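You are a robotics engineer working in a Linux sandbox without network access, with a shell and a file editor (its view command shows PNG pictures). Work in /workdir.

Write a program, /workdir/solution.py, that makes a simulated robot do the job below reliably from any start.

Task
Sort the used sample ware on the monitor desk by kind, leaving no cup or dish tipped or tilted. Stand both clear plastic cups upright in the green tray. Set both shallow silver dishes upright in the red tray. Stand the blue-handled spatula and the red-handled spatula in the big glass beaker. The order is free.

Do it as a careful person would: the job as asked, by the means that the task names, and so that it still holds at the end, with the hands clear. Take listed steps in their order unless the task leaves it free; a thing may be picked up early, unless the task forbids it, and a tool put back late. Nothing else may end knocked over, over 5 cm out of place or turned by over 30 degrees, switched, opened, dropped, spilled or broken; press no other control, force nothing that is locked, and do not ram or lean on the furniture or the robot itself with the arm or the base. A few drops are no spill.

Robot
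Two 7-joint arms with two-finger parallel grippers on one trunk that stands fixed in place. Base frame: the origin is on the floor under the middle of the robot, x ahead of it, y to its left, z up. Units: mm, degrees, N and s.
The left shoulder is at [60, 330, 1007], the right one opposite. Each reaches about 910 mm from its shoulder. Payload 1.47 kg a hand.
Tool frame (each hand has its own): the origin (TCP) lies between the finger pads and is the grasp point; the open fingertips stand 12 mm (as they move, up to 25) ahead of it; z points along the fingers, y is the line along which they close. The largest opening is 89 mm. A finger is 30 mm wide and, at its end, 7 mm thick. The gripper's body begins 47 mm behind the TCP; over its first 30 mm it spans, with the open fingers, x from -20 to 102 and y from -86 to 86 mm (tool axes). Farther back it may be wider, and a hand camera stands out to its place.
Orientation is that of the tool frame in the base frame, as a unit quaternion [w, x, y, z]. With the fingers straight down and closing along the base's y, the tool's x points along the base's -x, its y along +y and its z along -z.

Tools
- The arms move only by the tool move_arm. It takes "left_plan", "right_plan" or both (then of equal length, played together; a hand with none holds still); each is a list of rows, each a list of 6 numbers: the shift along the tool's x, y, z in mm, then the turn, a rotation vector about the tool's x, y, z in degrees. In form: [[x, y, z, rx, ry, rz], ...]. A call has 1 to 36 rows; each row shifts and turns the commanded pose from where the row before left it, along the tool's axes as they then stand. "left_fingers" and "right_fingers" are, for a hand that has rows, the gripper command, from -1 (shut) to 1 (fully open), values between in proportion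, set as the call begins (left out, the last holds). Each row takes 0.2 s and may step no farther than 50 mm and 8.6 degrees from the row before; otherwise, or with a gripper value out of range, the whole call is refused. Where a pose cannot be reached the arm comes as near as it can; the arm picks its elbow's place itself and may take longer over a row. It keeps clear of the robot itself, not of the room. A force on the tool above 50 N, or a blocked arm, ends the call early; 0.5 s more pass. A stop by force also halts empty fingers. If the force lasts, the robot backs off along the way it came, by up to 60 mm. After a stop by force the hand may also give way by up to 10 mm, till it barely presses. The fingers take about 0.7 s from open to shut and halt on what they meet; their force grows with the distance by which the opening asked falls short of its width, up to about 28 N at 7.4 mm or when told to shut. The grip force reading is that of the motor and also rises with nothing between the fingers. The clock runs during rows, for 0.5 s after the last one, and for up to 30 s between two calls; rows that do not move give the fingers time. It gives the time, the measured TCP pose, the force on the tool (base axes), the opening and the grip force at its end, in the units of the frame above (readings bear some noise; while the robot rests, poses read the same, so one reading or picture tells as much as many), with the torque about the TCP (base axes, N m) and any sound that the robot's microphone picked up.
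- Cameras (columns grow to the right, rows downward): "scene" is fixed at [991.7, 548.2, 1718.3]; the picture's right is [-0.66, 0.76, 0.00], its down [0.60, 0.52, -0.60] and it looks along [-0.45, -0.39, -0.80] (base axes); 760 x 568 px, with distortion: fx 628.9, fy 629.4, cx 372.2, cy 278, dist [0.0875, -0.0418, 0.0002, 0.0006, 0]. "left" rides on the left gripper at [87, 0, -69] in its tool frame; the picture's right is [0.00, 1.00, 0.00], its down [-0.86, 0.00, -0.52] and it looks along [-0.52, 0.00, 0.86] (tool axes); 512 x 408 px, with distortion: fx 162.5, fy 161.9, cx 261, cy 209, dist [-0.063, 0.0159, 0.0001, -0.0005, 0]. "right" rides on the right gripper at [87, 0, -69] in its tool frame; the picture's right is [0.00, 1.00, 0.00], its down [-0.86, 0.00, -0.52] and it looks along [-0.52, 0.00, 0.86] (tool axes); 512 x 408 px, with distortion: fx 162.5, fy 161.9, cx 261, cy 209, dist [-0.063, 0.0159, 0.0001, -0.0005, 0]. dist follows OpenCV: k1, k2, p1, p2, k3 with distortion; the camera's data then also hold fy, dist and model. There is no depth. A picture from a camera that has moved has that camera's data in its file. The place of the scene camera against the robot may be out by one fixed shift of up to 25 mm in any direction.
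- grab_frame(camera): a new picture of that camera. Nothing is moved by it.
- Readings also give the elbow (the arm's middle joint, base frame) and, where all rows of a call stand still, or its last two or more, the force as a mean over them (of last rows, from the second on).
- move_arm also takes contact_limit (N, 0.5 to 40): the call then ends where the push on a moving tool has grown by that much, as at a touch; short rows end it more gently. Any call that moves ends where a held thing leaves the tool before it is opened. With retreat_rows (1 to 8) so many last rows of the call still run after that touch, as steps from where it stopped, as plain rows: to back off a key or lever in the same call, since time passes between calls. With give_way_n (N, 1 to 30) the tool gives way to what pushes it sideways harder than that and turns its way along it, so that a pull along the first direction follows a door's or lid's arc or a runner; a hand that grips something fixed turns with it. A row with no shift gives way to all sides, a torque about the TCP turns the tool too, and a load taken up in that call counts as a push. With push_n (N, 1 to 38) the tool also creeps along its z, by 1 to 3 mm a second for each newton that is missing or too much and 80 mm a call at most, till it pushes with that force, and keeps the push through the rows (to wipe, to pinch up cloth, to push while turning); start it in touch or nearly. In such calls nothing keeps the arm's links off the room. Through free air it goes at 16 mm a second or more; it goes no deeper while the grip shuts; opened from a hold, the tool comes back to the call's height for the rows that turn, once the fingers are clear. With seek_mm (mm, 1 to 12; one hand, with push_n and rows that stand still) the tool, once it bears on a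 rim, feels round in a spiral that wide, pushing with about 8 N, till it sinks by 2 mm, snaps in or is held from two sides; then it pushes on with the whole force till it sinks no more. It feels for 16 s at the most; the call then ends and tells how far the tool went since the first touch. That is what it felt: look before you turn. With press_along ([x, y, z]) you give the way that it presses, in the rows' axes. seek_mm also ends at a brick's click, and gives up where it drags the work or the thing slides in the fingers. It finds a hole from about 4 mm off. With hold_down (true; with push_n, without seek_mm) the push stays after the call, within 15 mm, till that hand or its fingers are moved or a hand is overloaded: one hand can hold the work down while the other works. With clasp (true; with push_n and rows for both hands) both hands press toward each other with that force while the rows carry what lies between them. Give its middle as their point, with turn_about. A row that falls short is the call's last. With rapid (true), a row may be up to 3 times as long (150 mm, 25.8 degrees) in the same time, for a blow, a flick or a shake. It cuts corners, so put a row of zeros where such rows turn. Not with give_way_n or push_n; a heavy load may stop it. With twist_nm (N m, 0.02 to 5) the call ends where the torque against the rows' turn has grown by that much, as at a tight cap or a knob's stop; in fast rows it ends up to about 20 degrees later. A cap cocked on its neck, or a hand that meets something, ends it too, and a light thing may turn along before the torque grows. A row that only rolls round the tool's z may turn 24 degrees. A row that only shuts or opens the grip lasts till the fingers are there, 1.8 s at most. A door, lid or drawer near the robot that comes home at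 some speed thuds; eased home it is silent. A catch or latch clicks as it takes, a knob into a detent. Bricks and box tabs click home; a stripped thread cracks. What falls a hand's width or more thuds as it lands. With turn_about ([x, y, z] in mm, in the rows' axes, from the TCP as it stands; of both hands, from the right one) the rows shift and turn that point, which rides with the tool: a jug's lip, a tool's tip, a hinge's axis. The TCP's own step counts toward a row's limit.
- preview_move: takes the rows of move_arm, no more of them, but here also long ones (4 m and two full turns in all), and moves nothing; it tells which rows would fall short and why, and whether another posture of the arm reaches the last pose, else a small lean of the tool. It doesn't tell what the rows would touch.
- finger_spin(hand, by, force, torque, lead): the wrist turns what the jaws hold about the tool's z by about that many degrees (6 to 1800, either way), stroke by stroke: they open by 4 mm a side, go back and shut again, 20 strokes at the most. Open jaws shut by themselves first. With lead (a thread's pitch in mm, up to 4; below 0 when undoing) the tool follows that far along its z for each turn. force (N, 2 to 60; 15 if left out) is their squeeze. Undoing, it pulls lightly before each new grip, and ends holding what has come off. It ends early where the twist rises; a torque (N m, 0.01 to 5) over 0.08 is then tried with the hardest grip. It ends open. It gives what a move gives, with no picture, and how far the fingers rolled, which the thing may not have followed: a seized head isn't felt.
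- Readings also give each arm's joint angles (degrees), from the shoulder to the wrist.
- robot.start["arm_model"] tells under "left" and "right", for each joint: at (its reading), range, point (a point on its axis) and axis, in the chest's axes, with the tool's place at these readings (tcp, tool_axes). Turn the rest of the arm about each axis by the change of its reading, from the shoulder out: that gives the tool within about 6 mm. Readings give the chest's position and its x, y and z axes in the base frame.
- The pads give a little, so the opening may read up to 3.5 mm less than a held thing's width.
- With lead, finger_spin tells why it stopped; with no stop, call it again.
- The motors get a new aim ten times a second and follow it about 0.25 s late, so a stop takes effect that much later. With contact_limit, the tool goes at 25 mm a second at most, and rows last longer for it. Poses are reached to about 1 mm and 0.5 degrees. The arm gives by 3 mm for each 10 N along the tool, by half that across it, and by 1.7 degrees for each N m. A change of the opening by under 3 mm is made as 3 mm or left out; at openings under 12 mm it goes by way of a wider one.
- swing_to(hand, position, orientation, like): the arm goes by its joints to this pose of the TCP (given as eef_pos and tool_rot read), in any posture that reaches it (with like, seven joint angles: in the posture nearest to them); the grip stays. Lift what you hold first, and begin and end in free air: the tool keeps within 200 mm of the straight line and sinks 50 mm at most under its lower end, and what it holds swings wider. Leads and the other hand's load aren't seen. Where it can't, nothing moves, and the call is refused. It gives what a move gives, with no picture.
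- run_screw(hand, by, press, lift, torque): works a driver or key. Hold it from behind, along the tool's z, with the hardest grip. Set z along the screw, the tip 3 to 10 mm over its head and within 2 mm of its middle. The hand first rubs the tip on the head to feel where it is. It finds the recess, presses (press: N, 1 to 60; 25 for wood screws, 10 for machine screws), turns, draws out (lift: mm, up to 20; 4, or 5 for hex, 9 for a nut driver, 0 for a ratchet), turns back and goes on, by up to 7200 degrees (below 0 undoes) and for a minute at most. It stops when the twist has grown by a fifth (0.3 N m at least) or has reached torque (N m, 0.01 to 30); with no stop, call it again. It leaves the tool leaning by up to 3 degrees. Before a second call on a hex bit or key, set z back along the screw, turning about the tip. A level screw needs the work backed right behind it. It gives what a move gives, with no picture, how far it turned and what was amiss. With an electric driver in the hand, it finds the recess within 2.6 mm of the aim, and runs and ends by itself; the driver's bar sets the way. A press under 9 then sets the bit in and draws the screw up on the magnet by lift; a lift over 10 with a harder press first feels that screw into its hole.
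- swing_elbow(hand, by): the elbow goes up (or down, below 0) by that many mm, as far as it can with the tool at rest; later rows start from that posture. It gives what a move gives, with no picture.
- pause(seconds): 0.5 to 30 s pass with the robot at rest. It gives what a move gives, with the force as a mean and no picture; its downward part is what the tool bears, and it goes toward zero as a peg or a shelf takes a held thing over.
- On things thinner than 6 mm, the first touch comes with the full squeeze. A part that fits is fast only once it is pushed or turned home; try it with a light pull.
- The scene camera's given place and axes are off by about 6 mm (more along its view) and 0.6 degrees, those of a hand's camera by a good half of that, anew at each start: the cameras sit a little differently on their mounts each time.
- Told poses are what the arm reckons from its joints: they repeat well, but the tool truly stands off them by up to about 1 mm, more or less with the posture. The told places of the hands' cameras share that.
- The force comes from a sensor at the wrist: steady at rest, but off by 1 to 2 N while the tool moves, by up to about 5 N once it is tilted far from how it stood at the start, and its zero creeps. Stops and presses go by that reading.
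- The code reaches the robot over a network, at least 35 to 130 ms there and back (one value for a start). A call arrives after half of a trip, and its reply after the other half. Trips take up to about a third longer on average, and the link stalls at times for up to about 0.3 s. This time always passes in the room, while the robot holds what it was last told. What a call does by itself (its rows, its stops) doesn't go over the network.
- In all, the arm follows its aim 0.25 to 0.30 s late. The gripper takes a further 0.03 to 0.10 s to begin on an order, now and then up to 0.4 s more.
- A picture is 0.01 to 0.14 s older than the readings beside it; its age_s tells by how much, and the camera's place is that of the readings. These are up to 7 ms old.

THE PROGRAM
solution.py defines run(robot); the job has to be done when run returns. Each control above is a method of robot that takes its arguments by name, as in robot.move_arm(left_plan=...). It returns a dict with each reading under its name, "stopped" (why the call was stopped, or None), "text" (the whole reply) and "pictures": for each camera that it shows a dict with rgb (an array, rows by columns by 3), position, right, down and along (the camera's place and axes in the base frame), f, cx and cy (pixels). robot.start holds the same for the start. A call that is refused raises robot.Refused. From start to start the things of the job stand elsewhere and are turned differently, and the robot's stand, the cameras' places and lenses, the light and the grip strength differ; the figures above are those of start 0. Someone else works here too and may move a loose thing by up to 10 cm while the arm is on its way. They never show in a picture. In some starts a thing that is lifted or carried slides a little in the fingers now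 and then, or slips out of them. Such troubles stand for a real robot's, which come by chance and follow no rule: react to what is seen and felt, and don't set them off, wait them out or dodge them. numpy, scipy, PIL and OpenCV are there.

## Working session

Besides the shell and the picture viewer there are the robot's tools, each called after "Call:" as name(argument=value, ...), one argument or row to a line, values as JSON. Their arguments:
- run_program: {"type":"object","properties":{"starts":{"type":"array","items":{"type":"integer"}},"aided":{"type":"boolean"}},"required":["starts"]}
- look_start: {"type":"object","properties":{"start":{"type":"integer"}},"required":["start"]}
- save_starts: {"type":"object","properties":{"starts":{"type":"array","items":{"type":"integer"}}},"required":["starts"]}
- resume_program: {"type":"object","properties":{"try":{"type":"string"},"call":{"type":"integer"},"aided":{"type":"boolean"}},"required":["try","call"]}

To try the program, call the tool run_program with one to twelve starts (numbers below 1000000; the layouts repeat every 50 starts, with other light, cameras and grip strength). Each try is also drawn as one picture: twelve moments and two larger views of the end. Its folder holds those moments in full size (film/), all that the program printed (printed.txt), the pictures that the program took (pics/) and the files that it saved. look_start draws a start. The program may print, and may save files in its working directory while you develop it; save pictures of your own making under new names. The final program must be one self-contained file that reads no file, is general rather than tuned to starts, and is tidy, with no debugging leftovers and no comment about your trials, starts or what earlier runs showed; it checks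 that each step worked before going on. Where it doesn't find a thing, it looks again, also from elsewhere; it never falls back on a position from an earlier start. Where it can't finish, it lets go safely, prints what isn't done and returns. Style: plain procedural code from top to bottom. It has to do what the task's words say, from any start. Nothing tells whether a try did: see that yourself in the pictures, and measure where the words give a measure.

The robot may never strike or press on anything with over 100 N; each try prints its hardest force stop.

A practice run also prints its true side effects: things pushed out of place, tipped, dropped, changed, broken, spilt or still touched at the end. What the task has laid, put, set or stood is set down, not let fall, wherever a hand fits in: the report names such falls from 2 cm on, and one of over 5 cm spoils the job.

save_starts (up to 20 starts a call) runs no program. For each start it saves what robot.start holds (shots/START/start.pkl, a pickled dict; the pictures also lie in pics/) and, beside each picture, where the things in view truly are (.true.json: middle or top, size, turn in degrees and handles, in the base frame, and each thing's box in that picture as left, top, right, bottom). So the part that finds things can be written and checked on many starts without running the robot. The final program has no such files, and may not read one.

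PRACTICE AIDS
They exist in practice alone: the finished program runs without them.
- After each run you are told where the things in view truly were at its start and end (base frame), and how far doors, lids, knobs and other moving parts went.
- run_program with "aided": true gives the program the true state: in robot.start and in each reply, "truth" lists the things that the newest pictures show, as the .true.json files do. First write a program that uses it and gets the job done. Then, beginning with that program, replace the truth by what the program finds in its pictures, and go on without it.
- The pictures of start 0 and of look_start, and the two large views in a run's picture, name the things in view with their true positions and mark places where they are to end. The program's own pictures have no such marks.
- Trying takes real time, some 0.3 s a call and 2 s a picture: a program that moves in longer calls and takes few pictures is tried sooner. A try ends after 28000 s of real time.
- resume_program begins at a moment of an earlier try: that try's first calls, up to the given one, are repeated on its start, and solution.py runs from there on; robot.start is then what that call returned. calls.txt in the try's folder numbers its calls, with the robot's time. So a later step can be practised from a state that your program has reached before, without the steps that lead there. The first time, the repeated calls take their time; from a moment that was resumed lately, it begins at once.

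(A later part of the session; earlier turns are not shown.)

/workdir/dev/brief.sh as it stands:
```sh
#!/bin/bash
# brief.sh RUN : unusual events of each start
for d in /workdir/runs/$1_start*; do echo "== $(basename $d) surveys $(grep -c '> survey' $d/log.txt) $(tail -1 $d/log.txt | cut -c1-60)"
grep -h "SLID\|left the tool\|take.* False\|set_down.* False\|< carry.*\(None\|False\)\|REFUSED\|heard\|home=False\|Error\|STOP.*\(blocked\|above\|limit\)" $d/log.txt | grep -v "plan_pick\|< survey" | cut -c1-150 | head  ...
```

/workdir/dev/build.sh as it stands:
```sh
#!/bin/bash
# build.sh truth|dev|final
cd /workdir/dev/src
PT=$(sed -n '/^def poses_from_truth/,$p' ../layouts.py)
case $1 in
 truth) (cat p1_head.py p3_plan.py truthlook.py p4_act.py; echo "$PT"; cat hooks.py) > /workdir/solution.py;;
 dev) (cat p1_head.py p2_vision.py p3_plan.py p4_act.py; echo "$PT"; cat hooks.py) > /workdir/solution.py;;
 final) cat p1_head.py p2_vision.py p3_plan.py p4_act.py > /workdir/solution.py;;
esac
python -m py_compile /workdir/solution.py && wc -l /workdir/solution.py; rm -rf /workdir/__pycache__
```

Call:
resume_program(
  try="018_start111",
  call=88,
  aided=true,
)

```text
start 111: the program ran to its end; ended at 575 s after 194 calls; force stops 0; side effects: none; picture: runs/020_start111/film.png
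truly, at the start (base frame, mm): tall sample cup middle [659.0, -45.0, 828.0], turned 117.0 degrees; passed tray top [534.0, 343.0, 788.0], turned -25.0 degrees; sample cup middle [628.0, 175.0, 821.0], turned -165.0 degrees; weighing dish middle [520.0, 150.0, 793.0], turned -90.0 degrees; rejected tray top [673.0, -331.0, 788.0], turned 111.0 degrees; weighing dish middle [710.0, -130.0, 793.0], turned -90.0 degrees; lab spatula middle [559.0, 46.0, 791.0], turned 25.0 degrees; mixing beaker middle [730.0, 343.0, 831.0], turned -103.0 degrees; lab spatula middle [530.0, -50.0, 791.0], turned 0.0 degrees; passed tray middle [534.0, 343.0, 796.0], turned -25.0 degrees
truly, at the end (base frame, mm): tall sample cup middle [503.0, 371.0, 831.0], turned 102.0 degrees; passed tray top [534.0, 343.0, 788.0], turned -25.0 degrees; sample cup middle [568.0, 328.0, 824.0], turned -178.0 degrees; weighing dish middle [669.0, -282.0, 795.0], turned 164.0 degrees; rejected tray top [673.0, -331.0, 788.0], turned 111.0 degrees; weighing dish middle [675.0, -378.0, 795.0], turned -121.0 degrees; lab spatula middle [740.0, 339.0, 855.0], turned 153.0 degrees; mixing beaker middle [730.0, 343.0, 831.0], turned -103.0 degrees; lab spatula middle [718.0, 346.0, 854.0], turned -30.0 degrees; die plug knob middle [713.0, -644.0, 1052.0], slid to 0.0 (shut 0.0, open 35.0); melt flow tester start button middle [569.0, -692.0, 847.0], slid to -0.0 (shut 0.0, open 4.0); melt flow tester heat button middle [569.0, -726.0, 847.0], slid to -0.0 (shut 0.0, open 4.0); passed tray middle [534.0, 343.0, 796.0], turned -25.0 degrees
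truly, parts that move: die plug knob slides from 0 (shut) to 35 (open) mm: 0 at the start, 0 to 0 on the way, 0 at the end; melt flow tester start button slides from 0 (shut) to 4 (open) mm: -0 at the start, -0 to -0 on the way, -0 at the end; melt flow tester heat button slides from 0 (shut) to 4 (open) mm: -0 at the start, -0 to -0 on the way, -0 at the end; melt flow tester purge button slides from 0 (shut) to 4 (open) mm: -0 at the start, -0 to -0 on the way, -0 at the end; computer power button slides from 0 (shut) to 4 (open) mm: -0 at the start, -0 to -0 on the way, -0 at the end; melt flow tester cut button slides from 0 (shut) to 4 (open) mm: -0 at the start, -0 to -0 on the way, -0 at the end; melt flow tester power switch turns from 0 (shut) to 24 (open) degrees: -0 at the start, -0 to -0 on the way, -0 at the end; near chair seat turns from 0 (shut) to 360 (open) degrees: -0 at the start, -0 to -0 on the way, -0 at the end
All the ware is sorted.
```

Call:
run_program(
  starts=[122,123,124,125,126,127,128,129],
  aided=true,
)

```text
start 122: the program ran to its end; ended at 427 s after 193 calls; force stops 0; side effects: none; picture: runs/021_start122/film.png
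truly, at the start (base frame, mm): tall sample cup middle [545.0, -51.0, 828.0], turned 29.0 degrees; passed tray top [614.0, 423.0, 788.0], turned 136.0 degrees; sample cup middle [562.0, 27.0, 821.0], turned -47.0 degrees; weighing dish middle [487.0, 238.0, 793.0], turned -93.0 degrees; rejected tray top [607.0, -372.0, 788.0], turned 163.0 degrees; weighing dish middle [660.0, -180.0, 793.0], turned -90.0 degrees; lab spatula middle [520.0, 110.0, 791.0], turned 6.0 degrees; mixing beaker middle [713.0, 171.0, 831.0], turned -3.0 degrees; lab spatula middle [527.0, -133.0, 791.0], turned -166.0 degrees
truly, at the end (base frame, mm): tall sample cup middle [592.0, 457.0, 831.0], turned 44.0 degrees; passed tray top [614.0, 423.0, 788.0], turned 136.0 degrees; sample cup middle [640.0, 394.0, 824.0], turned -62.0 degrees; weighing dish middle [565.0, -346.0, 795.0], turned -137.0 degrees; rejected tray top [607.0, -372.0, 788.0], turned 163.0 degrees; weighing dish middle [645.0, -396.0, 795.0], turned -121.0 degrees; lab spatula middle [722.0, 164.0, 855.0], turned 122.0 degrees; mixing beaker middle [713.0, 171.0, 831.0], turned -2.0 degrees; lab spatula middle [722.0, 177.0, 855.0], turned -162.0 degrees; melt flow tester start button middle [519.0, -742.0, 847.0], slid to -0.0 (shut 0.0, open 4.0); melt flow tester heat button middle [519.0, -776.0, 847.0], slid to -0.0 (shut 0.0, open 4.0)
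truly, parts that move: melt flow tester start button slides from 0 (shut) to 4 (open) mm: -0 at the start, -0 to -0 on the way, -0 at the end; melt flow tester heat button slides from 0 (shut) to 4 (open) mm: -0 at the start, -0 to -0 on the way, -0 at the end; computer power button slides from 0 (shut) to 4 (open) mm: -0 at the start, -0 to -0 on the way, -0 at the end; melt flow tester purge button slides from 0 (shut) to 4 (open) mm: -0 at the start, -0 to -0 on the way, -0 at the end; melt flow tester cut button slides from 0 (shut) to 4 (open) mm: -0 at the start, -0 to -0 on the way, -0 at the end; near chair seat turns from 0 (shut) to 360 (open) degrees: -0 at the start, -0 to -0 on the way, -0 at the end; die plug knob slides from 0 (shut) to 35 (open) mm: 0 at the start, 0 to 0 on the way, 0 at the end; left desk outlet switch turns from 0 (shut) to 24 (open) degrees: 24 at the start, 24 to 24 on the way, 24 at the end
All the ware is sorted.

start 123: the program ran to its end; ended at 433 s after 217 calls; force stops 0; side effects: none; picture: runs/021_start123/film.png
truly, at the start (base frame, mm): tall sample cup middle [679.0, -83.0, 828.0], turned -13.0 degrees; passed tray top [522.0, 434.0, 788.0], turned -117.0 degrees; sample cup middle [675.0, 127.0, 821.0], turned 76.0 degrees; weighing dish middle [544.0, 179.0, 793.0], turned 5.0 degrees; rejected tray top [680.0, -326.0, 788.0], turned 177.0 degrees; weighing dish middle [710.0, -180.0, 793.0], turned -90.0 degrees; lab spatula middle [550.0, -38.0, 791.0], turned -23.0 degrees; mixing beaker middle [771.0, 277.0, 831.0], turned 17.0 degrees; lab spatula middle [525.0, -141.0, 791.0], turned -8.0 degrees; passed tray middle [522.0, 434.0, 796.0], turned -117.0 degrees
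truly, at the end (base frame, mm): tall sample cup middle [526.0, 470.0, 831.0], turned 122.0 degrees; passed tray top [522.0, 434.0, 788.0], turned -117.0 degrees; sample cup middle [514.0, 398.0, 824.0], turned 17.0 degrees; weighing dish middle [634.0, -311.0, 795.0], turned -9.0 degrees; rejected tray top [680.0, -326.0, 788.0], turned 177.0 degrees; weighing dish middle [725.0, -343.0, 795.0], turned -88.0 degrees; lab spatula middle [778.0, 285.0, 854.0], turned -144.0 degrees; mixing beaker middle [771.0, 277.0, 831.0], turned 17.0 degrees; lab spatula middle [786.0, 271.0, 859.0], turned -142.0 degrees; passed tray middle [522.0, 434.0, 796.0], turned -117.0 degrees; melt flow tester start button middle [569.0, -742.0, 847.0], slid to -0.0 (shut 0.0, open 4.0)
truly, parts that move: die plug knob slides from 0 (shut) to 35 (open) mm: 0 at the start, 0 to 0 on the way, 0 at the end; melt flow tester start button slides from 0 (shut) to 4 (open) mm: -0 at the start, -0 to -0 on the way, -0 at the end; computer power button slides from 0 (shut) to 4 (open) mm: -0 at the start, -0 to -0 on the way, -0 at the end; melt flow tester heat button slides from 0 (shut) to 4 (open) mm: -0 at the start, -0 to -0 on the way, -0 at the end; melt flow tester purge button slides from 0 (shut) to 4 (open) mm: -0 at the start, -0 to -0 on the way, -0 at the end; melt flow tester cut button slides from 0 (shut) to 4 (open) mm: -0 at the start, -0 to -0 on the way, -0 at the end; near chair seat turns from 0 (shut) to 360 (open) degrees: -0 at the start, -0 to -0 on the way, -0 at the end; far chair seat turns from 0 (shut) to 360 (open) degrees: -0 at the start, -0 to -0 on the way, -0 at the end
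All the ware is sorted.

start 124: the program ran to its end; ended at 422 s after 188 calls; force stops 0; side effects: none; picture: runs/021_start124/film.png
truly, at the start (base frame, mm): tall sample cup middle [597.0, -80.0, 828.0], turned 125.0 degrees; passed tray top [459.0, 285.0, 788.0], turned 92.0 degrees; sample cup middle [560.0, 11.0, 821.0], turned 164.0 degrees; weighing dish middle [470.0, 100.0, 793.0], turned -90.0 degrees; rejected tray top [556.0, -368.0, 788.0], turned -66.0 degrees; weighing dish middle [660.0, -180.0, 793.0], turned -90.0 degrees; lab spatula middle [480.0, -20.0, 791.0], turned -90.0 degrees; mixing beaker middle [654.0, 290.0, 831.0], turned -159.0 degrees; lab spatula middle [480.0, -100.0, 791.0], turned 0.0 degrees; passed tray middle [459.0, 285.0, 796.0], turned 92.0 degrees
truly, at the end (base frame, mm): tall sample cup middle [467.0, 324.0, 831.0], turned 65.0 degrees; passed tray top [459.0, 285.0, 788.0], turned 92.0 degrees; sample cup middle [453.0, 247.0, 824.0], turned 89.0 degrees; weighing dish middle [531.0, -328.0, 795.0], turned 178.0 degrees; rejected tray top [556.0, -368.0, 788.0], turned -66.0 degrees; weighing dish middle [563.0, -416.0, 795.0], turned -136.0 degrees; lab spatula middle [654.0, 301.0, 854.0], turned -103.0 degrees; mixing beaker middle [654.0, 290.0, 831.0], turned -159.0 degrees; lab spatula middle [670.0, 296.0, 859.0], turned -100.0 degrees; melt flow tester start button middle [519.0, -742.0, 847.0], slid to -0.0 (shut 0.0, open 4.0); melt flow tester heat button middle [519.0, -776.0, 847.0], slid to -0.0 (shut 0.0, open 4.0); passed tray middle [459.0, 285.0, 796.0], turned 92.0 degrees; rejected tray middle [556.0, -368.0, 796.0], turned -66.0 degrees
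truly, parts that move: die plug knob slides from 0 (shut) to 35 (open) mm: 0 at the start, 0 to 0 on the way, 0 at the end; melt flow tester start button slides from 0 (shut) to 4 (open) mm: -0 at the start, -0 to -0 on the way, -0 at the end; melt flow tester heat button slides from 0 (shut) to 4 (open) mm: -0 at the start, -0 to -0 on the way, -0 at the end; melt flow tester purge button slides from 0 (shut) to 4 (open) mm: -0 at the start, -0 to -0 on the way, -0 at the end; melt flow tester cut button slides from 0 (shut) to 4 (open) mm: -0 at the start, -0 to -0 on the way, -0 at the end; computer power button slides from 0 (shut) to 4 (open) mm: -0 at the start, -0 to -0 on the way, -0 at the end; near chair seat turns from 0 (shut) to 360 (open) degrees: -0 at the start, -0 to -0 on the way, -0 at the end
All the ware is sorted.

start 125: the program ran to its end; ended at 470 s after 216 calls; force stops 0; side effects: none; picture: runs/021_start125/film.png
truly, at the start (base frame, mm): tall sample cup middle [633.0, -66.0, 828.0], turned -49.0 degrees; passed tray top [523.0, 334.0, 788.0], turned -10.0 degrees; sample cup middle [675.0, 8.0, 821.0], turned 79.0 degrees; weighing dish middle [520.0, 50.0, 793.0], turned -90.0 degrees; rejected tray top [548.0, -451.0, 788.0], turned 88.0 degrees; weighing dish middle [710.0, -230.0, 793.0], turned -90.0 degrees; lab spatula middle [500.0, -230.0, 791.0], turned -76.0 degrees; mixing beaker middle [739.0, 361.0, 831.0], turned 11.0 degrees; lab spatula middle [639.0, -131.0, 791.0], turned 168.0 degrees; passed tray middle [523.0, 334.0, 796.0], turned -10.0 degrees
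truly, at the end (base frame, mm): tall sample cup middle [565.0, 340.0, 831.0], turned -34.0 degrees; passed tray top [523.0, 334.0, 788.0], turned -10.0 degrees; sample cup middle [486.0, 338.0, 824.0], turned 124.0 degrees; weighing dish middle [533.0, -494.0, 795.0], turned -152.0 degrees; rejected tray top [548.0, -451.0, 788.0], turned 88.0 degrees; weighing dish middle [535.0, -400.0, 795.0], turned -18.0 degrees; lab spatula middle [741.0, 372.0, 854.0], turned -114.0 degrees; mixing beaker middle [739.0, 361.0, 831.0], turned 11.0 degrees; lab spatula middle [753.0, 365.0, 857.0], turned -129.0 degrees; rejected tray middle [548.0, -451.0, 796.0], turned 88.0 degrees; passed tray middle [523.0, 334.0, 796.0], turned -10.0 degrees
truly, parts that move: die plug knob slides from 0 (shut) to 35 (open) mm: 0 at the start, 0 to 0 on the way, 0 at the end; computer power button slides from 0 (shut) to 4 (open) mm: -0 at the start, -0 to -0 on the way, -0 at the end; melt flow tester start button slides from 0 (shut) to 4 (open) mm: -0 at the start, -0 to -0 on the way, -0 at the end; melt flow tester heat button slides from 0 (shut) to 4 (open) mm: -0 at the start, -0 to -0 on the way, -0 at the end; near chair seat turns from 0 (shut) to 360 (open) degrees: -0 at the start, -0 to -0 on the way, -0 at the end
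All the ware is sorted.

start 126: the program ran to its end; ended at 396 s after 186 calls; force stops 0; side effects: none; picture: runs/021_start126/film.png
truly, at the start (base frame, mm): tall sample cup middle [630.0, 107.0, 828.0], turned 81.0 degrees; passed tray top [562.0, 414.0, 788.0], turned 25.0 degrees; sample cup middle [624.0, 177.0, 821.0], turned 19.0 degrees; weighing dish middle [486.0, 129.0, 793.0], turned -178.0 degrees; rejected tray top [529.0, -319.0, 788.0], turned 21.0 degrees; weighing dish middle [710.0, -130.0, 793.0], turned -90.0 degrees; lab spatula middle [548.0, 21.0, 791.0], turned -147.0 degrees; mixing beaker middle [767.0, 147.0, 831.0], turned -140.0 degrees; lab spatula middle [505.0, -78.0, 791.0], turned 14.0 degrees; rejected tray middle [529.0, -319.0, 796.0], turned 21.0 degrees
truly, at the end (base frame, mm): tall sample cup middle [585.0, 441.0, 831.0], turned 96.0 degrees; passed tray top [562.0, 414.0, 788.0], turned 25.0 degrees; sample cup middle [530.0, 385.0, 824.0], turned 78.0 degrees; weighing dish middle [571.0, -290.0, 795.0], turned -174.0 degrees; rejected tray top [529.0, -319.0, 788.0], turned 21.0 degrees; weighing dish middle [496.0, -350.0, 795.0], turned 175.0 degrees; lab spatula middle [778.0, 147.0, 855.0], turned -157.0 degrees; mixing beaker middle [767.0, 147.0, 831.0], turned -140.0 degrees; lab spatula middle [773.0, 160.0, 857.0], turned -142.0 degrees; melt flow tester start button middle [569.0, -692.0, 847.0], slid to -0.0 (shut 0.0, open 4.0); melt flow tester heat button middle [569.0, -726.0, 847.0], slid to -0.0 (shut 0.0, open 4.0); passed tray middle [562.0, 414.0, 796.0], turned 25.0 degrees; melt flow tester purge button middle [569.0, -760.0, 847.0], slid to -0.0 (shut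 0.0, open 4.0)
truly, parts that move: die plug knob slides from 0 (shut) to 35 (open) mm: 0 at the start, 0 to 0 on the way, 0 at the end; melt flow tester start button slides from 0 (shut) to 4 (open) mm: -0 at the start, -0 to -0 on the way, -0 at the end; melt flow tester heat button slides from 0 (shut) to 4 (open) mm: -0 at the start, -0 to -0 on the way, -0 at the end; melt flow tester purge button slides from 0 (shut) to 4 (open) mm: -0 at the start, -0 to -0 on the way, -0 at the end; computer power button slides from 0 (shut) to 4 (open) mm: -0 at the start, -0 to -0 on the way, -0 at the end; melt flow tester cut button slides from 0 (shut) to 4 (open) mm: -0 at the start, -0 to -0 on the way, -0 at the end; melt flow tester power switch turns from 0 (shut) to 24 (open) degrees: -0 at the start, -0 to -0 on the way, -0 at the end; near chair seat turns from 0 (shut) to 360 (open) degrees: -0 at the start, -0 to -0 on the way, -0 at the end
All the ware is sorted.

start 127: the program ran to its end; ended at 411 s after 196 calls; force stops 0; side effects: none; picture: runs/021_start127/film.png
truly, at the start (base frame, mm): tall sample cup middle [630.0, -41.0, 828.0], turned -115.0 degrees; passed tray top [522.0, 347.0, 788.0], turned 175.0 degrees; sample cup middle [674.0, 174.0, 821.0], turned 85.0 degrees; weighing dish middle [520.0, 150.0, 793.0], turned -90.0 degrees; rejected tray top [610.0, -361.0, 788.0], turned -40.0 degrees; weighing dish middle [710.0, -130.0, 793.0], turned -90.0 degrees; lab spatula middle [510.0, -18.0, 791.0], turned 61.0 degrees; mixing beaker middle [689.0, 360.0, 831.0], turned 93.0 degrees; lab spatula middle [642.0, 82.0, 791.0], turned 177.0 degrees; passed tray middle [522.0, 347.0, 796.0], turned 175.0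 degrees
truly, at the end (base frame, mm): tall sample cup middle [486.0, 360.0, 831.0], turned -161.0 degrees; passed tray top [522.0, 347.0, 788.0], turned 175.0 degrees; sample cup middle [561.0, 336.0, 824.0], turned 85.0 degrees; weighing dish middle [586.0, -325.0, 795.0], turned -115.0 degrees; rejected tray top [610.0, -361.0, 788.0], turned -40.0 degrees; weighing dish middle [636.0, -400.0, 795.0], turned -104.0 degrees; lab spatula middle [700.0, 357.0, 855.0], turned 147.0 degrees; mixing beaker middle [689.0, 360.0, 831.0], turned 93.0 degrees; lab spatula middle [689.0, 371.0, 854.0], turned -104.0 degrees; melt flow tester start button middle [569.0, -692.0, 847.0], slid to -0.0 (shut 0.0, open 4.0); melt flow tester heat button middle [569.0, -726.0, 847.0], slid to -0.0 (shut 0.0, open 4.0); passed tray middle [522.0, 347.0, 796.0], turned 175.0 degrees
truly, parts that move: die plug knob slides from 0 (shut) to 35 (open) mm: 0 at the start, 0 to 0 on the way, 0 at the end; melt flow tester start button slides from 0 (shut) to 4 (open) mm: -0 at the start, -0 to -0 on the way, -0 at the end; melt flow tester heat button slides from 0 (shut) to 4 (open) mm: -0 at the start, -0 to -0 on the way, -0 at the end; melt flow tester purge button slides from 0 (shut) to 4 (open) mm: -0 at the start, -0 to -0 on the way, -0 at the end; computer power button slides from 0 (shut) to 4 (open) mm: -0 at the start, -0 to -0 on the way, -0 at the end; melt flow tester cut button slides from 0 (shut) to 4 (open) mm: -0 at the start, -0 to -0 on the way, -0 at the end; melt flow tester power switch turns from 0 (shut) to 24 (open) degrees: -0 at the start, -0 to -0 on the way, -0 at the end; near chair seat turns from 0 (shut) to 360 (open) degrees: -0 at the start, -0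 to -0 on the way, -0 at the end
All the ware is sorted.

start 128: the program ran to its end; ended at 478 s after 227 calls; force stops 0; side effects: none; picture: runs/021_start128/film.png
truly, at the start (base frame, mm): tall sample cup middle [629.0, -44.0, 828.0], turned -43.0 degrees; passed tray top [522.0, 547.0, 788.0], turned 67.0 degrees; sample cup middle [675.0, 114.0, 821.0], turned -2.0 degrees; weighing dish middle [520.0, 150.0, 793.0], turned -90.0 degrees; rejected tray top [553.0, -356.0, 788.0], turned -22.0 degrees; weighing dish middle [710.0, -130.0, 793.0], turned -90.0 degrees; lab spatula middle [567.0, 38.0, 791.0], turned -173.0 degrees; mixing beaker middle [749.0, 257.0, 831.0], turned 42.0 degrees; lab spatula middle [503.0, -75.0, 791.0], turned 30.0 degrees; rejected tray middle [553.0, -356.0, 796.0], turned -22.0 degrees
truly, at the end (base frame, mm): tall sample cup middle [549.0, 579.0, 831.0], turned 77.0 degrees; passed tray top [522.0, 547.0, 788.0], turned 67.0 degrees; sample cup middle [502.0, 516.0, 824.0], turned 110.0 degrees; weighing dish middle [509.0, -352.0, 795.0], turned -31.0 degrees; rejected tray top [553.0, -356.0, 788.0], turned -22.0 degrees; weighing dish middle [593.0, -389.0, 795.0], turned -133.0 degrees; lab spatula middle [764.0, 257.0, 857.0], turned -144.0 degrees; mixing beaker middle [749.0, 257.0, 831.0], turned 42.0 degrees; lab spatula middle [752.0, 267.0, 855.0], turned -127.0 degrees; passed tray middle [522.0, 547.0, 796.0], turned 67.0 degrees; melt flow tester start button middle [569.0, -692.0, 847.0], slid to -0.0 (shut 0.0, open 4.0); melt flow tester heat button middle [569.0, -726.0, 847.0], slid to -0.0 (shut 0.0, open 4.0); rejected tray middle [553.0, -356.0, 796.0],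 turned -22.0 degrees; melt flow tester purge button middle [569.0, -760.0, 847.0], slid to -0.0 (shut 0.0, open 4.0)
truly, parts that move: die plug knob slides from 0 (shut) to 35 (open) mm: 0 at the start, 0 to 0 on the way, 0 at the end; melt flow tester start button slides from 0 (shut) to 4 (open) mm: -0 at the start, -0 to -0 on the way, -0 at the end; melt flow tester heat button slides from 0 (shut) to 4 (open) mm: -0 at the start, -0 to -0 on the way, -0 at the end; melt flow tester purge button slides from 0 (shut) to 4 (open) mm: -0 at the start, -0 to -0 on the way, -0 at the end; computer power button slides from 0 (shut) to 4 (open) mm: -0 at the start, -0 to -0 on the way, -0 at the end; melt flow tester cut button slides from 0 (shut) to 4 (open) mm: -0 at the start, -0 to -0 on the way, -0 at the end; melt flow tester power switch turns from 0 (shut) to 24 (open) degrees: -0 at the start, -0 to -0 on the way, -0 at the end; near chair seat turns from 0 (shut) to 360 (open) degrees: -0 at the start, -0 to -0 on the way, -0 at the end
All the ware is sorted.

start 129: the program ran to its end; ended at 401 s after 189 calls; force stops 0; side effects: none; picture: runs/021_start129/film.png
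truly, at the start (base frame, mm): tall sample cup middle [614.0, 61.0, 828.0], turned 168.0 degrees; passed tray top [542.0, 458.0, 788.0], turned 145.0 degrees; sample cup middle [620.0, 242.0, 821.0], turned -145.0 degrees; weighing dish middle [520.0, 150.0, 793.0], turned -90.0 degrees; rejected tray top [510.0, -310.0, 788.0], turned 84.0 degrees; weighing dish middle [710.0, -130.0, 793.0], turned -90.0 degrees; lab spatula middle [482.0, -77.0, 791.0], turned -94.0 degrees; mixing beaker middle [752.0, 367.0, 831.0], turned -152.0 degrees; lab spatula middle [611.0, -111.0, 791.0], turned -60.0 degrees; rejected tray middle [510.0, -310.0, 796.0], turned 84.0 degrees; passed tray middle [542.0, 458.0, 796.0], turned 145.0 degrees
truly, at the end (base frame, mm): tall sample cup middle [518.0, 489.0, 831.0], turned -146.0 degrees; passed tray top [542.0, 458.0, 788.0], turned 145.0 degrees; sample cup middle [572.0, 433.0, 824.0], turned -175.0 degrees; weighing dish middle [504.0, -262.0, 795.0], turned -3.0 degrees; rejected tray top [510.0, -310.0, 788.0], turned 84.0 degrees; weighing dish middle [522.0, -357.0, 795.0], turned -136.0 degrees; lab spatula middle [763.0, 370.0, 856.0], turned -139.0 degrees; mixing beaker middle [752.0, 367.0, 831.0], turned -152.0 degrees; lab spatula middle [753.0, 378.0, 856.0], turned -126.0 degrees; melt flow tester start button middle [569.0, -692.0, 847.0], slid to -0.0 (shut 0.0, open 4.0); passed tray middle [542.0, 458.0, 796.0], turned 145.0 degrees; melt flow tester heat button middle [569.0, -726.0, 847.0], slid to -0.0 (shut 0.0, open 4.0); melt flow tester purge button middle [569.0, -760.0, 847.0], slid to -0.0 (shut 0.0, open 4.0)
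truly, parts that move: die plug knob slides from 0 (shut) to 35 (open) mm: 0 at the start, 0 to 0 on the way, 0 at the end; melt flow tester start button slides from 0 (shut) to 4 (open) mm: -0 at the start, -0 to -0 on the way, -0 at the end; melt flow tester heat button slides from 0 (shut) to 4 (open) mm: -0 at the start, -0 to -0 on the way, -0 at the end; melt flow tester purge button slides from 0 (shut) to 4 (open) mm: -0 at the start, -0 to -0 on the way, -0 at the end; computer power button slides from 0 (shut) to 4 (open) mm: -0 at the start, -0 to -0 on the way, -0 at the end; melt flow tester cut button slides from 0 (shut) to 4 (open) mm: -0 at the start, -0 to -0 on the way, -0 at the end; melt flow tester power switch turns from 0 (shut) to 24 (open) degrees: -0 at the start, -0 to -0 on the way, -0 at the end; near chair seat turns from 0 (shut) to 360 (open) degrees: -0 at the start, -0 to -0 on the way, -0 at the end
All the ware is sorted.
```

```bash
cd /workdir; dev/brief.sh 021 8 | cut -c1-130; dev/build.sh final; rm -rf dev/src_022; cp -r dev/src dev/src_022; awk 'length>120{print FNR": "length}' solution.py; grep -n "^# ----" -B3 solution.py | cut -c1-110; grep -n -i "truth\|open(\|pickle\|debug\|todo\|trial\|start [0-9]" solution.py; tail -c 300 solution.py | cat -A | tail -4; grep -n " $" solution.py | head
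```

```text
== 021_start122 surveys 2 cpu 168
== 021_start123 surveys 3 cpu 149
== 021_start124 surveys 2 cpu 163
== 021_start125 surveys 2 cpu 246
 < carry right red spatula False [594.6  35.3 791. ] (2s)
< put red spatula home=False doubt=False (4s)
== 021_start126 surveys 2 cpu 150
== 021_start127 surveys 2 cpu 148
     ~ SLID first dish 7 lean 4
 < carry right first dish True None (1s)
 < carry left red spatula True None (3s)
== 021_start128 surveys 3 cpu 146
< take short cup False (2s)
== 021_start129 surveys 2 cpu 146
1170 /workdir/solution.py
118-MOST_TRIES = 8
119-
120-
121:# ---------------------------------------------------------------- poses and the arms' joints
--
230-    return solve(arm, tools, solve(arm, tools, joints, 16, 0.6)[0], 4)[0]
231-
232-
233:# ---------------------------------------------------------------- matching models to pictures
--
642-            return
643-
644-
645:# ---------------------------------------------------------------- room for the hand and what it holds
--
743-    return costs.max(1) + costs.mean(1)
744-
745-
746:# ---------------------------------------------------------------- choosing grasps, places and routes
--
940-                                  for fellow in fellows(cell, thing))
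941-
942-
943:# ---------------------------------------------------------------- moving
--
1038-    return travel(cell, other, cell.arms[other].rest) and travel(cell, hand, goal)
1039-
1040-
1041:# ---------------------------------------------------------------- taking and putting
    for hand, arm in cell.arms.items():$
        travel(cell, hand, arm.rest)$
    undone = [thing.name for thing in cell.things if thing.home is not None and not is_home(thing)]$
    print("Not done: " + ", ".join(undone) if undone else "All the ware is sorted.")$
```

Call:
run_program(
  starts=[30,31,32,33,34,35],
)

```text
start 30: the program ran to its end; ended at 582 s after 290 calls; force stops 0; side effects: none; picture: runs/022_start30/film.png
truly, at the start (base frame, mm): tall sample cup middle [588.0, 53.0, 828.0], turned -46.0 degrees; passed tray top [549.0, 530.0, 788.0], turned -80.0 degrees; sample cup middle [621.0, 166.0, 821.0], turned -69.0 degrees; weighing dish middle [520.0, 150.0, 793.0], turned -90.0 degrees; rejected tray top [622.0, -310.0, 788.0], turned -101.0 degrees; weighing dish middle [710.0, -130.0, 793.0], turned -90.0 degrees; lab spatula middle [557.0, -2.0, 791.0], turned -175.0 degrees; mixing beaker middle [683.0, 312.0, 831.0], turned 28.0 degrees; lab spatula middle [529.0, -93.0, 791.0], turned -139.0 degrees
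truly, at the end (base frame, mm): tall sample cup middle [552.0, 571.0, 831.0], turned 27.0 degrees; passed tray top [549.0, 530.0, 788.0], turned -80.0 degrees; sample cup middle [553.0, 494.0, 824.0], turned -129.0 degrees; weighing dish middle [639.0, -265.0, 795.0], turned -128.0 degrees; rejected tray top [622.0, -310.0, 788.0], turned -101.0 degrees; weighing dish middle [631.0, -357.0, 795.0], turned -134.0 degrees; lab spatula middle [676.0, 322.0, 856.0], turned -92.0 degrees; mixing beaker middle [683.0, 312.0, 831.0], turned 28.0 degrees; lab spatula middle [690.0, 320.0, 855.0], turned -102.0 degrees; passed tray middle [549.0, 530.0, 796.0], turned -80.0 degrees; melt flow tester start button middle [569.0, -692.0, 847.0], slid to -0.0 (shut 0.0, open 4.0); melt flow tester heat button middle [569.0, -726.0, 847.0], slid to -0.0 (shut 0.0, open 4.0); melt flow tester purge button middle [569.0, -760.0, 847.0], slid to -0.0 (shut 0.0, open 4.0)
truly, parts that move: die plug knob slides from 0 (shut) to 35 (open) mm: 0 at the start, 0 to 0 on the way, 0 at the end; melt flow tester start button slides from 0 (shut) to 4 (open) mm: -0 at the start, -0 to -0 on the way, -0 at the end; melt flow tester heat button slides from 0 (shut) to 4 (open) mm: -0 at the start, -0 to -0 on the way, -0 at the end; melt flow tester purge button slides from 0 (shut) to 4 (open) mm: -0 at the start, -0 to -0 on the way, -0 at the end; computer power button slides from 0 (shut) to 4 (open) mm: -0 at the start, -0 to -0 on the way, -0 at the end; melt flow tester cut button slides from 0 (shut) to 4 (open) mm: -0 at the start, -0 to -0 on the way, -0 at the end; melt flow tester power switch turns from 0 (shut) to 24 (open) degrees: -0 at the start, -0 to -0 on the way, -0 at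 the end; near chair seat turns from 0 (shut) to 360 (open) degrees: -0 at the start, -0 to -0 on the way, -0 at the end
All the ware is sorted.

start 31: the program ran to its end; ended at 386 s after 190 calls; force stops 0; side effects: none; picture: runs/022_start31/film.png
truly, at the start (base frame, mm): tall sample cup middle [575.0, -61.0, 828.0], turned -22.0 degrees; passed tray top [544.0, 360.0, 788.0], turned 23.0 degrees; sample cup middle [561.0, 110.0, 821.0], turned -97.0 degrees; weighing dish middle [473.0, 75.0, 793.0], turned -88.0 degrees; rejected tray top [639.0, -364.0, 788.0], turned 179.0 degrees; weighing dish middle [710.0, -230.0, 793.0], turned -90.0 degrees; lab spatula middle [473.0, -170.0, 791.0], turned -98.0 degrees; mixing beaker middle [682.0, -20.0, 831.0], turned 118.0 degrees; lab spatula middle [681.0, -135.0, 791.0], turned -11.0 degrees
truly, at the end (base frame, mm): tall sample cup middle [585.0, 367.0, 831.0], turned -52.0 degrees; passed tray top [544.0, 360.0, 788.0], turned 23.0 degrees; sample cup middle [508.0, 350.0, 824.0], turned -80.0 degrees; weighing dish middle [593.0, -372.0, 795.0], turned -147.0 degrees; rejected tray top [639.0, -364.0, 788.0], turned 179.0 degrees; weighing dish middle [684.0, -380.0, 795.0], turned -90.0 degrees; lab spatula middle [675.0, -9.0, 856.0], turned -87.0 degrees; mixing beaker middle [682.0, -20.0, 831.0], turned 118.0 degrees; lab spatula middle [688.0, -12.0, 856.0], turned -101.0 degrees; passed tray middle [544.0, 360.0, 796.0], turned 23.0 degrees; die plug knob middle [712.0, -744.0, 1052.0], slid to 0.0 (shut 0.0, open 35.0)
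truly, parts that move: die plug knob slides from 0 (shut) to 35 (open) mm: 0 at the start, 0 to 0 on the way, 0 at the end; computer power button slides from 0 (shut) to 4 (open) mm: -0 at the start, -0 to -0 on the way, -0 at the end; melt flow tester start button slides from 0 (shut) to 4 (open) mm: -0 at the start, -0 to -0 on the way, -0 at the end; melt flow tester heat button slides from 0 (shut) to 4 (open) mm: -0 at the start, -0 to -0 on the way, -0 at the end; near chair seat turns from 0 (shut) to 360 (open) degrees: -0 at the start, -0 to -0 on the way, -0 at the end
All the ware is sorted.

start 32: the program ran to its end; ended at 402 s after 194 calls; force stops 0; side effects: none; picture: runs/022_start32/film.png
truly, at the start (base frame, mm): tall sample cup middle [651.0, -34.0, 828.0], turned 79.0 degrees; passed tray top [609.0, 418.0, 788.0], turned 142.0 degrees; sample cup middle [672.0, 88.0, 821.0], turned -116.0 degrees; weighing dish middle [490.0, 179.0, 793.0], turned 177.0 degrees; rejected tray top [528.0, -385.0, 788.0], turned 175.0 degrees; weighing dish middle [710.0, -130.0, 793.0], turned -90.0 degrees; lab spatula middle [476.0, 12.0, 791.0], turned -100.0 degrees; mixing beaker middle [633.0, 193.0, 831.0], turned 73.0 degrees; lab spatula middle [571.0, 15.0, 791.0], turned 95.0 degrees
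truly, at the end (base frame, mm): tall sample cup middle [585.0, 450.0, 831.0], turned 79.0 degrees; passed tray top [609.0, 418.0, 788.0], turned 142.0 degrees; sample cup middle [639.0, 394.0, 824.0], turned -116.0 degrees; weighing dish middle [578.0, -407.0, 795.0], turned 26.0 degrees; rejected tray top [528.0, -385.0, 788.0], turned 175.0 degrees; weighing dish middle [483.0, -398.0, 795.0], turned 29.0 degrees; lab spatula middle [628.0, 181.0, 853.0], turned 55.0 degrees; mixing beaker middle [633.0, 193.0, 831.0], turned 73.0 degrees; lab spatula middle [645.0, 194.0, 857.0], turned 139.0 degrees; die plug knob middle [713.0, -644.0, 1052.0], slid to 0.0 (shut 0.0, open 35.0); melt flow tester start button middle [569.0, -692.0, 847.0], slid to -0.0 (shut 0.0, open 4.0); rejected tray middle [528.0, -385.0, 796.0], turned 175.0 degrees; melt flow tester heat button middle [569.0, -726.0, 847.0], slid to -0.0 (shut 0.0, open 4.0); melt flow tester purge button middle [569.0, -760.0, 847.0], slid to -0.0 (shut 0.0, open 4.0)
truly, parts that move: die plug knob slides from 0 (shut) to 35 (open) mm: 0 at the start, 0 to 0 on the way, 0 at the end; melt flow tester start button slides from 0 (shut) to 4 (open) mm: -0 at the start, -0 to -0 on the way, -0 at the end; melt flow tester heat button slides from 0 (shut) to 4 (open) mm: -0 at the start, -0 to -0 on the way, -0 at the end; melt flow tester purge button slides from 0 (shut) to 4 (open) mm: -0 at the start, -0 to -0 on the way, -0 at the end; computer power button slides from 0 (shut) to 4 (open) mm: -0 at the start, -0 to -0 on the way, -0 at the end; melt flow tester cut button slides from 0 (shut) to 4 (open) mm: -0 at the start, -0 to -0 on the way, -0 at the end; melt flow tester power switch turns from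 0 (shut) to 24 (open) degrees: -0 at the start, -0 to -0 on the way, -0 at the end; near chair seat turns from 0 (shut) to 360 (open) degrees: -0 at the start, -0 to -0 on the way, -0 at the end
All the ware is sorted.

start 33: the program ran to its end; ended at 496 s after 242 calls; force stops 0; side effects: none; picture: runs/022_start33/film.png
truly, at the start (base frame, mm): tall sample cup middle [535.0, -33.0, 828.0], turned 115.0 degrees; passed tray top [592.0, 489.0, 788.0], turned 73.0 degrees; sample cup middle [650.0, 130.0, 821.0], turned -90.0 degrees; weighing dish middle [518.0, 193.0, 793.0], turned -179.0 degrees; rejected tray top [589.0, -343.0, 788.0], turned 91.0 degrees; weighing dish middle [710.0, -130.0, 793.0], turned -90.0 degrees; lab spatula middle [536.0, 126.0, 791.0], turned 0.0 degrees; mixing beaker middle [696.0, 216.0, 831.0], turned 105.0 degrees; lab spatula middle [603.0, 14.0, 791.0], turned 75.0 degrees
truly, at the end (base frame, mm): tall sample cup middle [614.0, 525.0, 831.0], turned 129.0 degrees; passed tray top [592.0, 489.0, 788.0], turned 73.0 degrees; sample cup middle [578.0, 457.0, 824.0], turned -60.0 degrees; weighing dish middle [575.0, -300.0, 795.0], turned -135.0 degrees; rejected tray top [589.0, -343.0, 788.0], turned 91.0 degrees; weighing dish middle [606.0, -388.0, 795.0], turned -114.0 degrees; lab spatula middle [697.0, 204.0, 855.0], turned 120.0 degrees; mixing beaker middle [696.0, 216.0, 831.0], turned 105.0 degrees; lab spatula middle [707.0, 213.0, 856.0], turned 131.0 degrees; melt flow tester start button middle [569.0, -692.0, 847.0], slid to -0.0 (shut 0.0, open 4.0); melt flow tester heat button middle [569.0, -726.0, 847.0], slid to -0.0 (shut 0.0, open 4.0); passed tray middle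 [592.0, 489.0, 796.0], turned 73.0 degrees
truly, parts that move: melt flow tester start button slides from 0 (shut) to 4 (open) mm: -0 at the start, -0 to -0 on the way, -0 at the end; melt flow tester heat button slides from 0 (shut) to 4 (open) mm: -0 at the start, -0 to -0 on the way, -0 at the end; melt flow tester purge button slides from 0 (shut) to 4 (open) mm: -0 at the start, -0 to -0 on the way, -0 at the end; computer power button slides from 0 (shut) to 4 (open) mm: -0 at the start, -0 to -0 on the way, -0 at the end; melt flow tester cut button slides from 0 (shut) to 4 (open) mm: -0 at the start, -0 to -0 on the way, -0 at the end; melt flow tester power switch turns from 0 (shut) to 24 (open) degrees: -0 at the start, -0 to -0 on the way, -0 at the end; near chair seat turns from 0 (shut) to 360 (open) degrees: -0 at the start, -0 to -0 on the way, -0 at the end; far chair seat turns from 0 (shut) to 360 (open) degrees: -0 at the start, -0 to -0 on the way, -0 at the end
All the ware is sorted.

start 34: the program ran to its end; ended at 512 s after 241 calls; force stops 0; side effects: none; picture: runs/022_start34/film.png
truly, at the start (base frame, mm): tall sample cup middle [609.0, 3.0, 828.0], turned 178.0 degrees; passed tray top [589.0, 538.0, 788.0], turned 113.0 degrees; sample cup middle [652.0, 98.0, 821.0], turned -11.0 degrees; weighing dish middle [520.0, 150.0, 793.0], turned -90.0 degrees; rejected tray top [611.0, -304.0, 788.0], turned 78.0 degrees; weighing dish middle [710.0, -130.0, 793.0], turned -90.0 degrees; lab spatula middle [510.0, 54.0, 791.0], turned 177.0 degrees; mixing beaker middle [766.0, 373.0, 831.0], turned -138.0 degrees; lab spatula middle [530.0, -50.0, 791.0], turned 0.0 degrees
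truly, at the end (base frame, mm): tall sample cup middle [584.0, 580.0, 831.0], turned -166.0 degrees; passed tray top [589.0, 538.0, 788.0], turned 113.0 degrees; sample cup middle [598.0, 503.0, 824.0], turned 107.0 degrees; weighing dish middle [631.0, -255.0, 795.0], turned -120.0 degrees; rejected tray top [611.0, -304.0, 788.0], turned 78.0 degrees; weighing dish middle [619.0, -348.0, 795.0], turned -130.0 degrees; lab spatula middle [779.0, 377.0, 857.0], turned -134.0 degrees; mixing beaker middle [766.0, 373.0, 831.0], turned -138.0 degrees; lab spatula middle [767.0, 384.0, 855.0], turned -117.0 degrees; melt flow tester start button middle [569.0, -692.0, 847.0], slid to -0.0 (shut 0.0, open 4.0); melt flow tester heat button middle [569.0, -726.0, 847.0], slid to -0.0 (shut 0.0, open 4.0); passed tray middle [589.0, 538.0, 796.0], turned 113.0 degrees; melt flow tester purge button middle [569.0, -760.0, 847.0], slid to -0.0 (shut 0.0, open 4.0)
truly, parts that move: die plug knob slides from 0 (shut) to 35 (open) mm: 0 at the start, 0 to 0 on the way, 0 at the end; melt flow tester start button slides from 0 (shut) to 4 (open) mm: -0 at the start, -0 to -0 on the way, -0 at the end; melt flow tester heat button slides from 0 (shut) to 4 (open) mm: -0 at the start, -0 to -0 on the way, -0 at the end; melt flow tester purge button slides from 0 (shut) to 4 (open) mm: -0 at the start, -0 to -0 on the way, -0 at the end; computer power button slides from 0 (shut) to 4 (open) mm: -0 at the start, -0 to -0 on the way, -0 at the end; melt flow tester cut button slides from 0 (shut) to 4 (open) mm: -0 at the start, -0 to -0 on the way, -0 at the end; melt flow tester power switch turns from 0 (shut) to 24 (open) degrees: -0 at the start, -0 to -0 on the way, -0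 at the end; near chair seat turns from 0 (shut) to 360 (open) degrees: -0 at the start, -0 to -0 on the way, -0 at the end
All the ware is sorted.

start 35: the program ran to its end; ended at 409 s after 188 calls; force stops 0; side effects: none; picture: runs/022_start35/film.png
truly, at the start (base frame, mm): tall sample cup middle [645.0, -31.0, 828.0], turned 128.0 degrees; passed tray top [563.0, 483.0, 788.0], turned -22.0 degrees; sample cup middle [635.0, 72.0, 821.0], turned 163.0 degrees; weighing dish middle [520.0, 150.0, 793.0], turned -90.0 degrees; rejected tray top [659.0, -361.0, 788.0], turned -3.0 degrees; weighing dish middle [710.0, -130.0, 793.0], turned -90.0 degrees; lab spatula middle [583.0, 106.0, 791.0], turned -91.0 degrees; mixing beaker middle [699.0, 328.0, 831.0], turned -1.0 degrees; lab spatula middle [485.0, -33.0, 791.0], turned 85.0 degrees
truly, at the end (base frame, mm): tall sample cup middle [604.0, 476.0, 831.0], turned 128.0 degrees; passed tray top [563.0, 483.0, 788.0], turned -22.0 degrees; sample cup middle [529.0, 493.0, 824.0], turned 165.0 degrees; weighing dish middle [609.0, -376.0, 795.0], turned 44.0 degrees; rejected tray top [659.0, -361.0, 788.0], turned -3.0 degrees; weighing dish middle [702.0, -376.0, 795.0], turned -73.0 degrees; lab spatula middle [708.0, 334.0, 855.0], turned -129.0 degrees; mixing beaker middle [699.0, 328.0, 831.0], turned -1.0 degrees; lab spatula middle [696.0, 342.0, 857.0], turned -114.0 degrees; die plug knob middle [713.0, -644.0, 1052.0], slid to 0.0 (shut 0.0, open 35.0); melt flow tester start button middle [569.0, -692.0, 847.0], slid to -0.0 (shut 0.0, open 4.0); passed tray middle [563.0, 483.0, 796.0], turned -22.0 degrees; melt flow tester heat button middle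 [569.0, -726.0, 847.0], slid to -0.0 (shut 0.0, open 4.0); melt flow tester purge button middle [569.0, -760.0, 847.0], slid to -0.0 (shut 0.0, open 4.0)
truly, parts that move: die plug knob slides from 0 (shut) to 35 (open) mm: 0 at the start, 0 to 0 on the way, 0 at the end; melt flow tester start button slides from 0 (shut) to 4 (open) mm: -0 at the start, -0 to -0 on the way, -0 at the end; melt flow tester heat button slides from 0 (shut) to 4 (open) mm: -0 at the start, -0 to -0 on the way, -0 at the end; melt flow tester purge button slides from 0 (shut) to 4 (open) mm: -0 at the start, -0 to -0 on the way, -0 at the end; computer power button slides from 0 (shut) to 4 (open) mm: -0 at the start, -0 to -0 on the way, -0 at the end; melt flow tester cut button slides from 0 (shut) to 4 (open) mm: -0 at the start, -0 to -0 on the way, -0 at the end; near chair seat turns from 0 (shut) to 360 (open) degrees: -0 at the start, -0 to -0 on the way, -0 at the end; far chair seat turns from 0 (shut) to 360 (open) degrees: -0 at the start, -0 to -0 on the way, -0 at the end
All the ware is sorted.
```

```bash
cd /workdir && wc -l solution.py && md5sum solution.py && ls runs | tail -10 && grep -n -i "truth\|hook" solution.py | head; ls runs/022_start30 runs/022_start30/film | head -40
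```

```text
1170 solution.py
86e125591ca2ae8c44e40f4a70bb627d  solution.py
021_start126
021_start127
021_start128
021_start129
022_start30
022_start31
022_start32
022_start33
022_start34
022_start35
runs/022_start30:
calls.txt
film
film.png
pics
printed.txt
solution.py

runs/022_start30/film:
00_0s.png
01_18s.png
02_71s.png
03_96s.png
04_129s.png
05_172s.png
06_221s.png
07_285s.png
08_347s.png
09_415s.png
10_519s.png
11_582s.png
```

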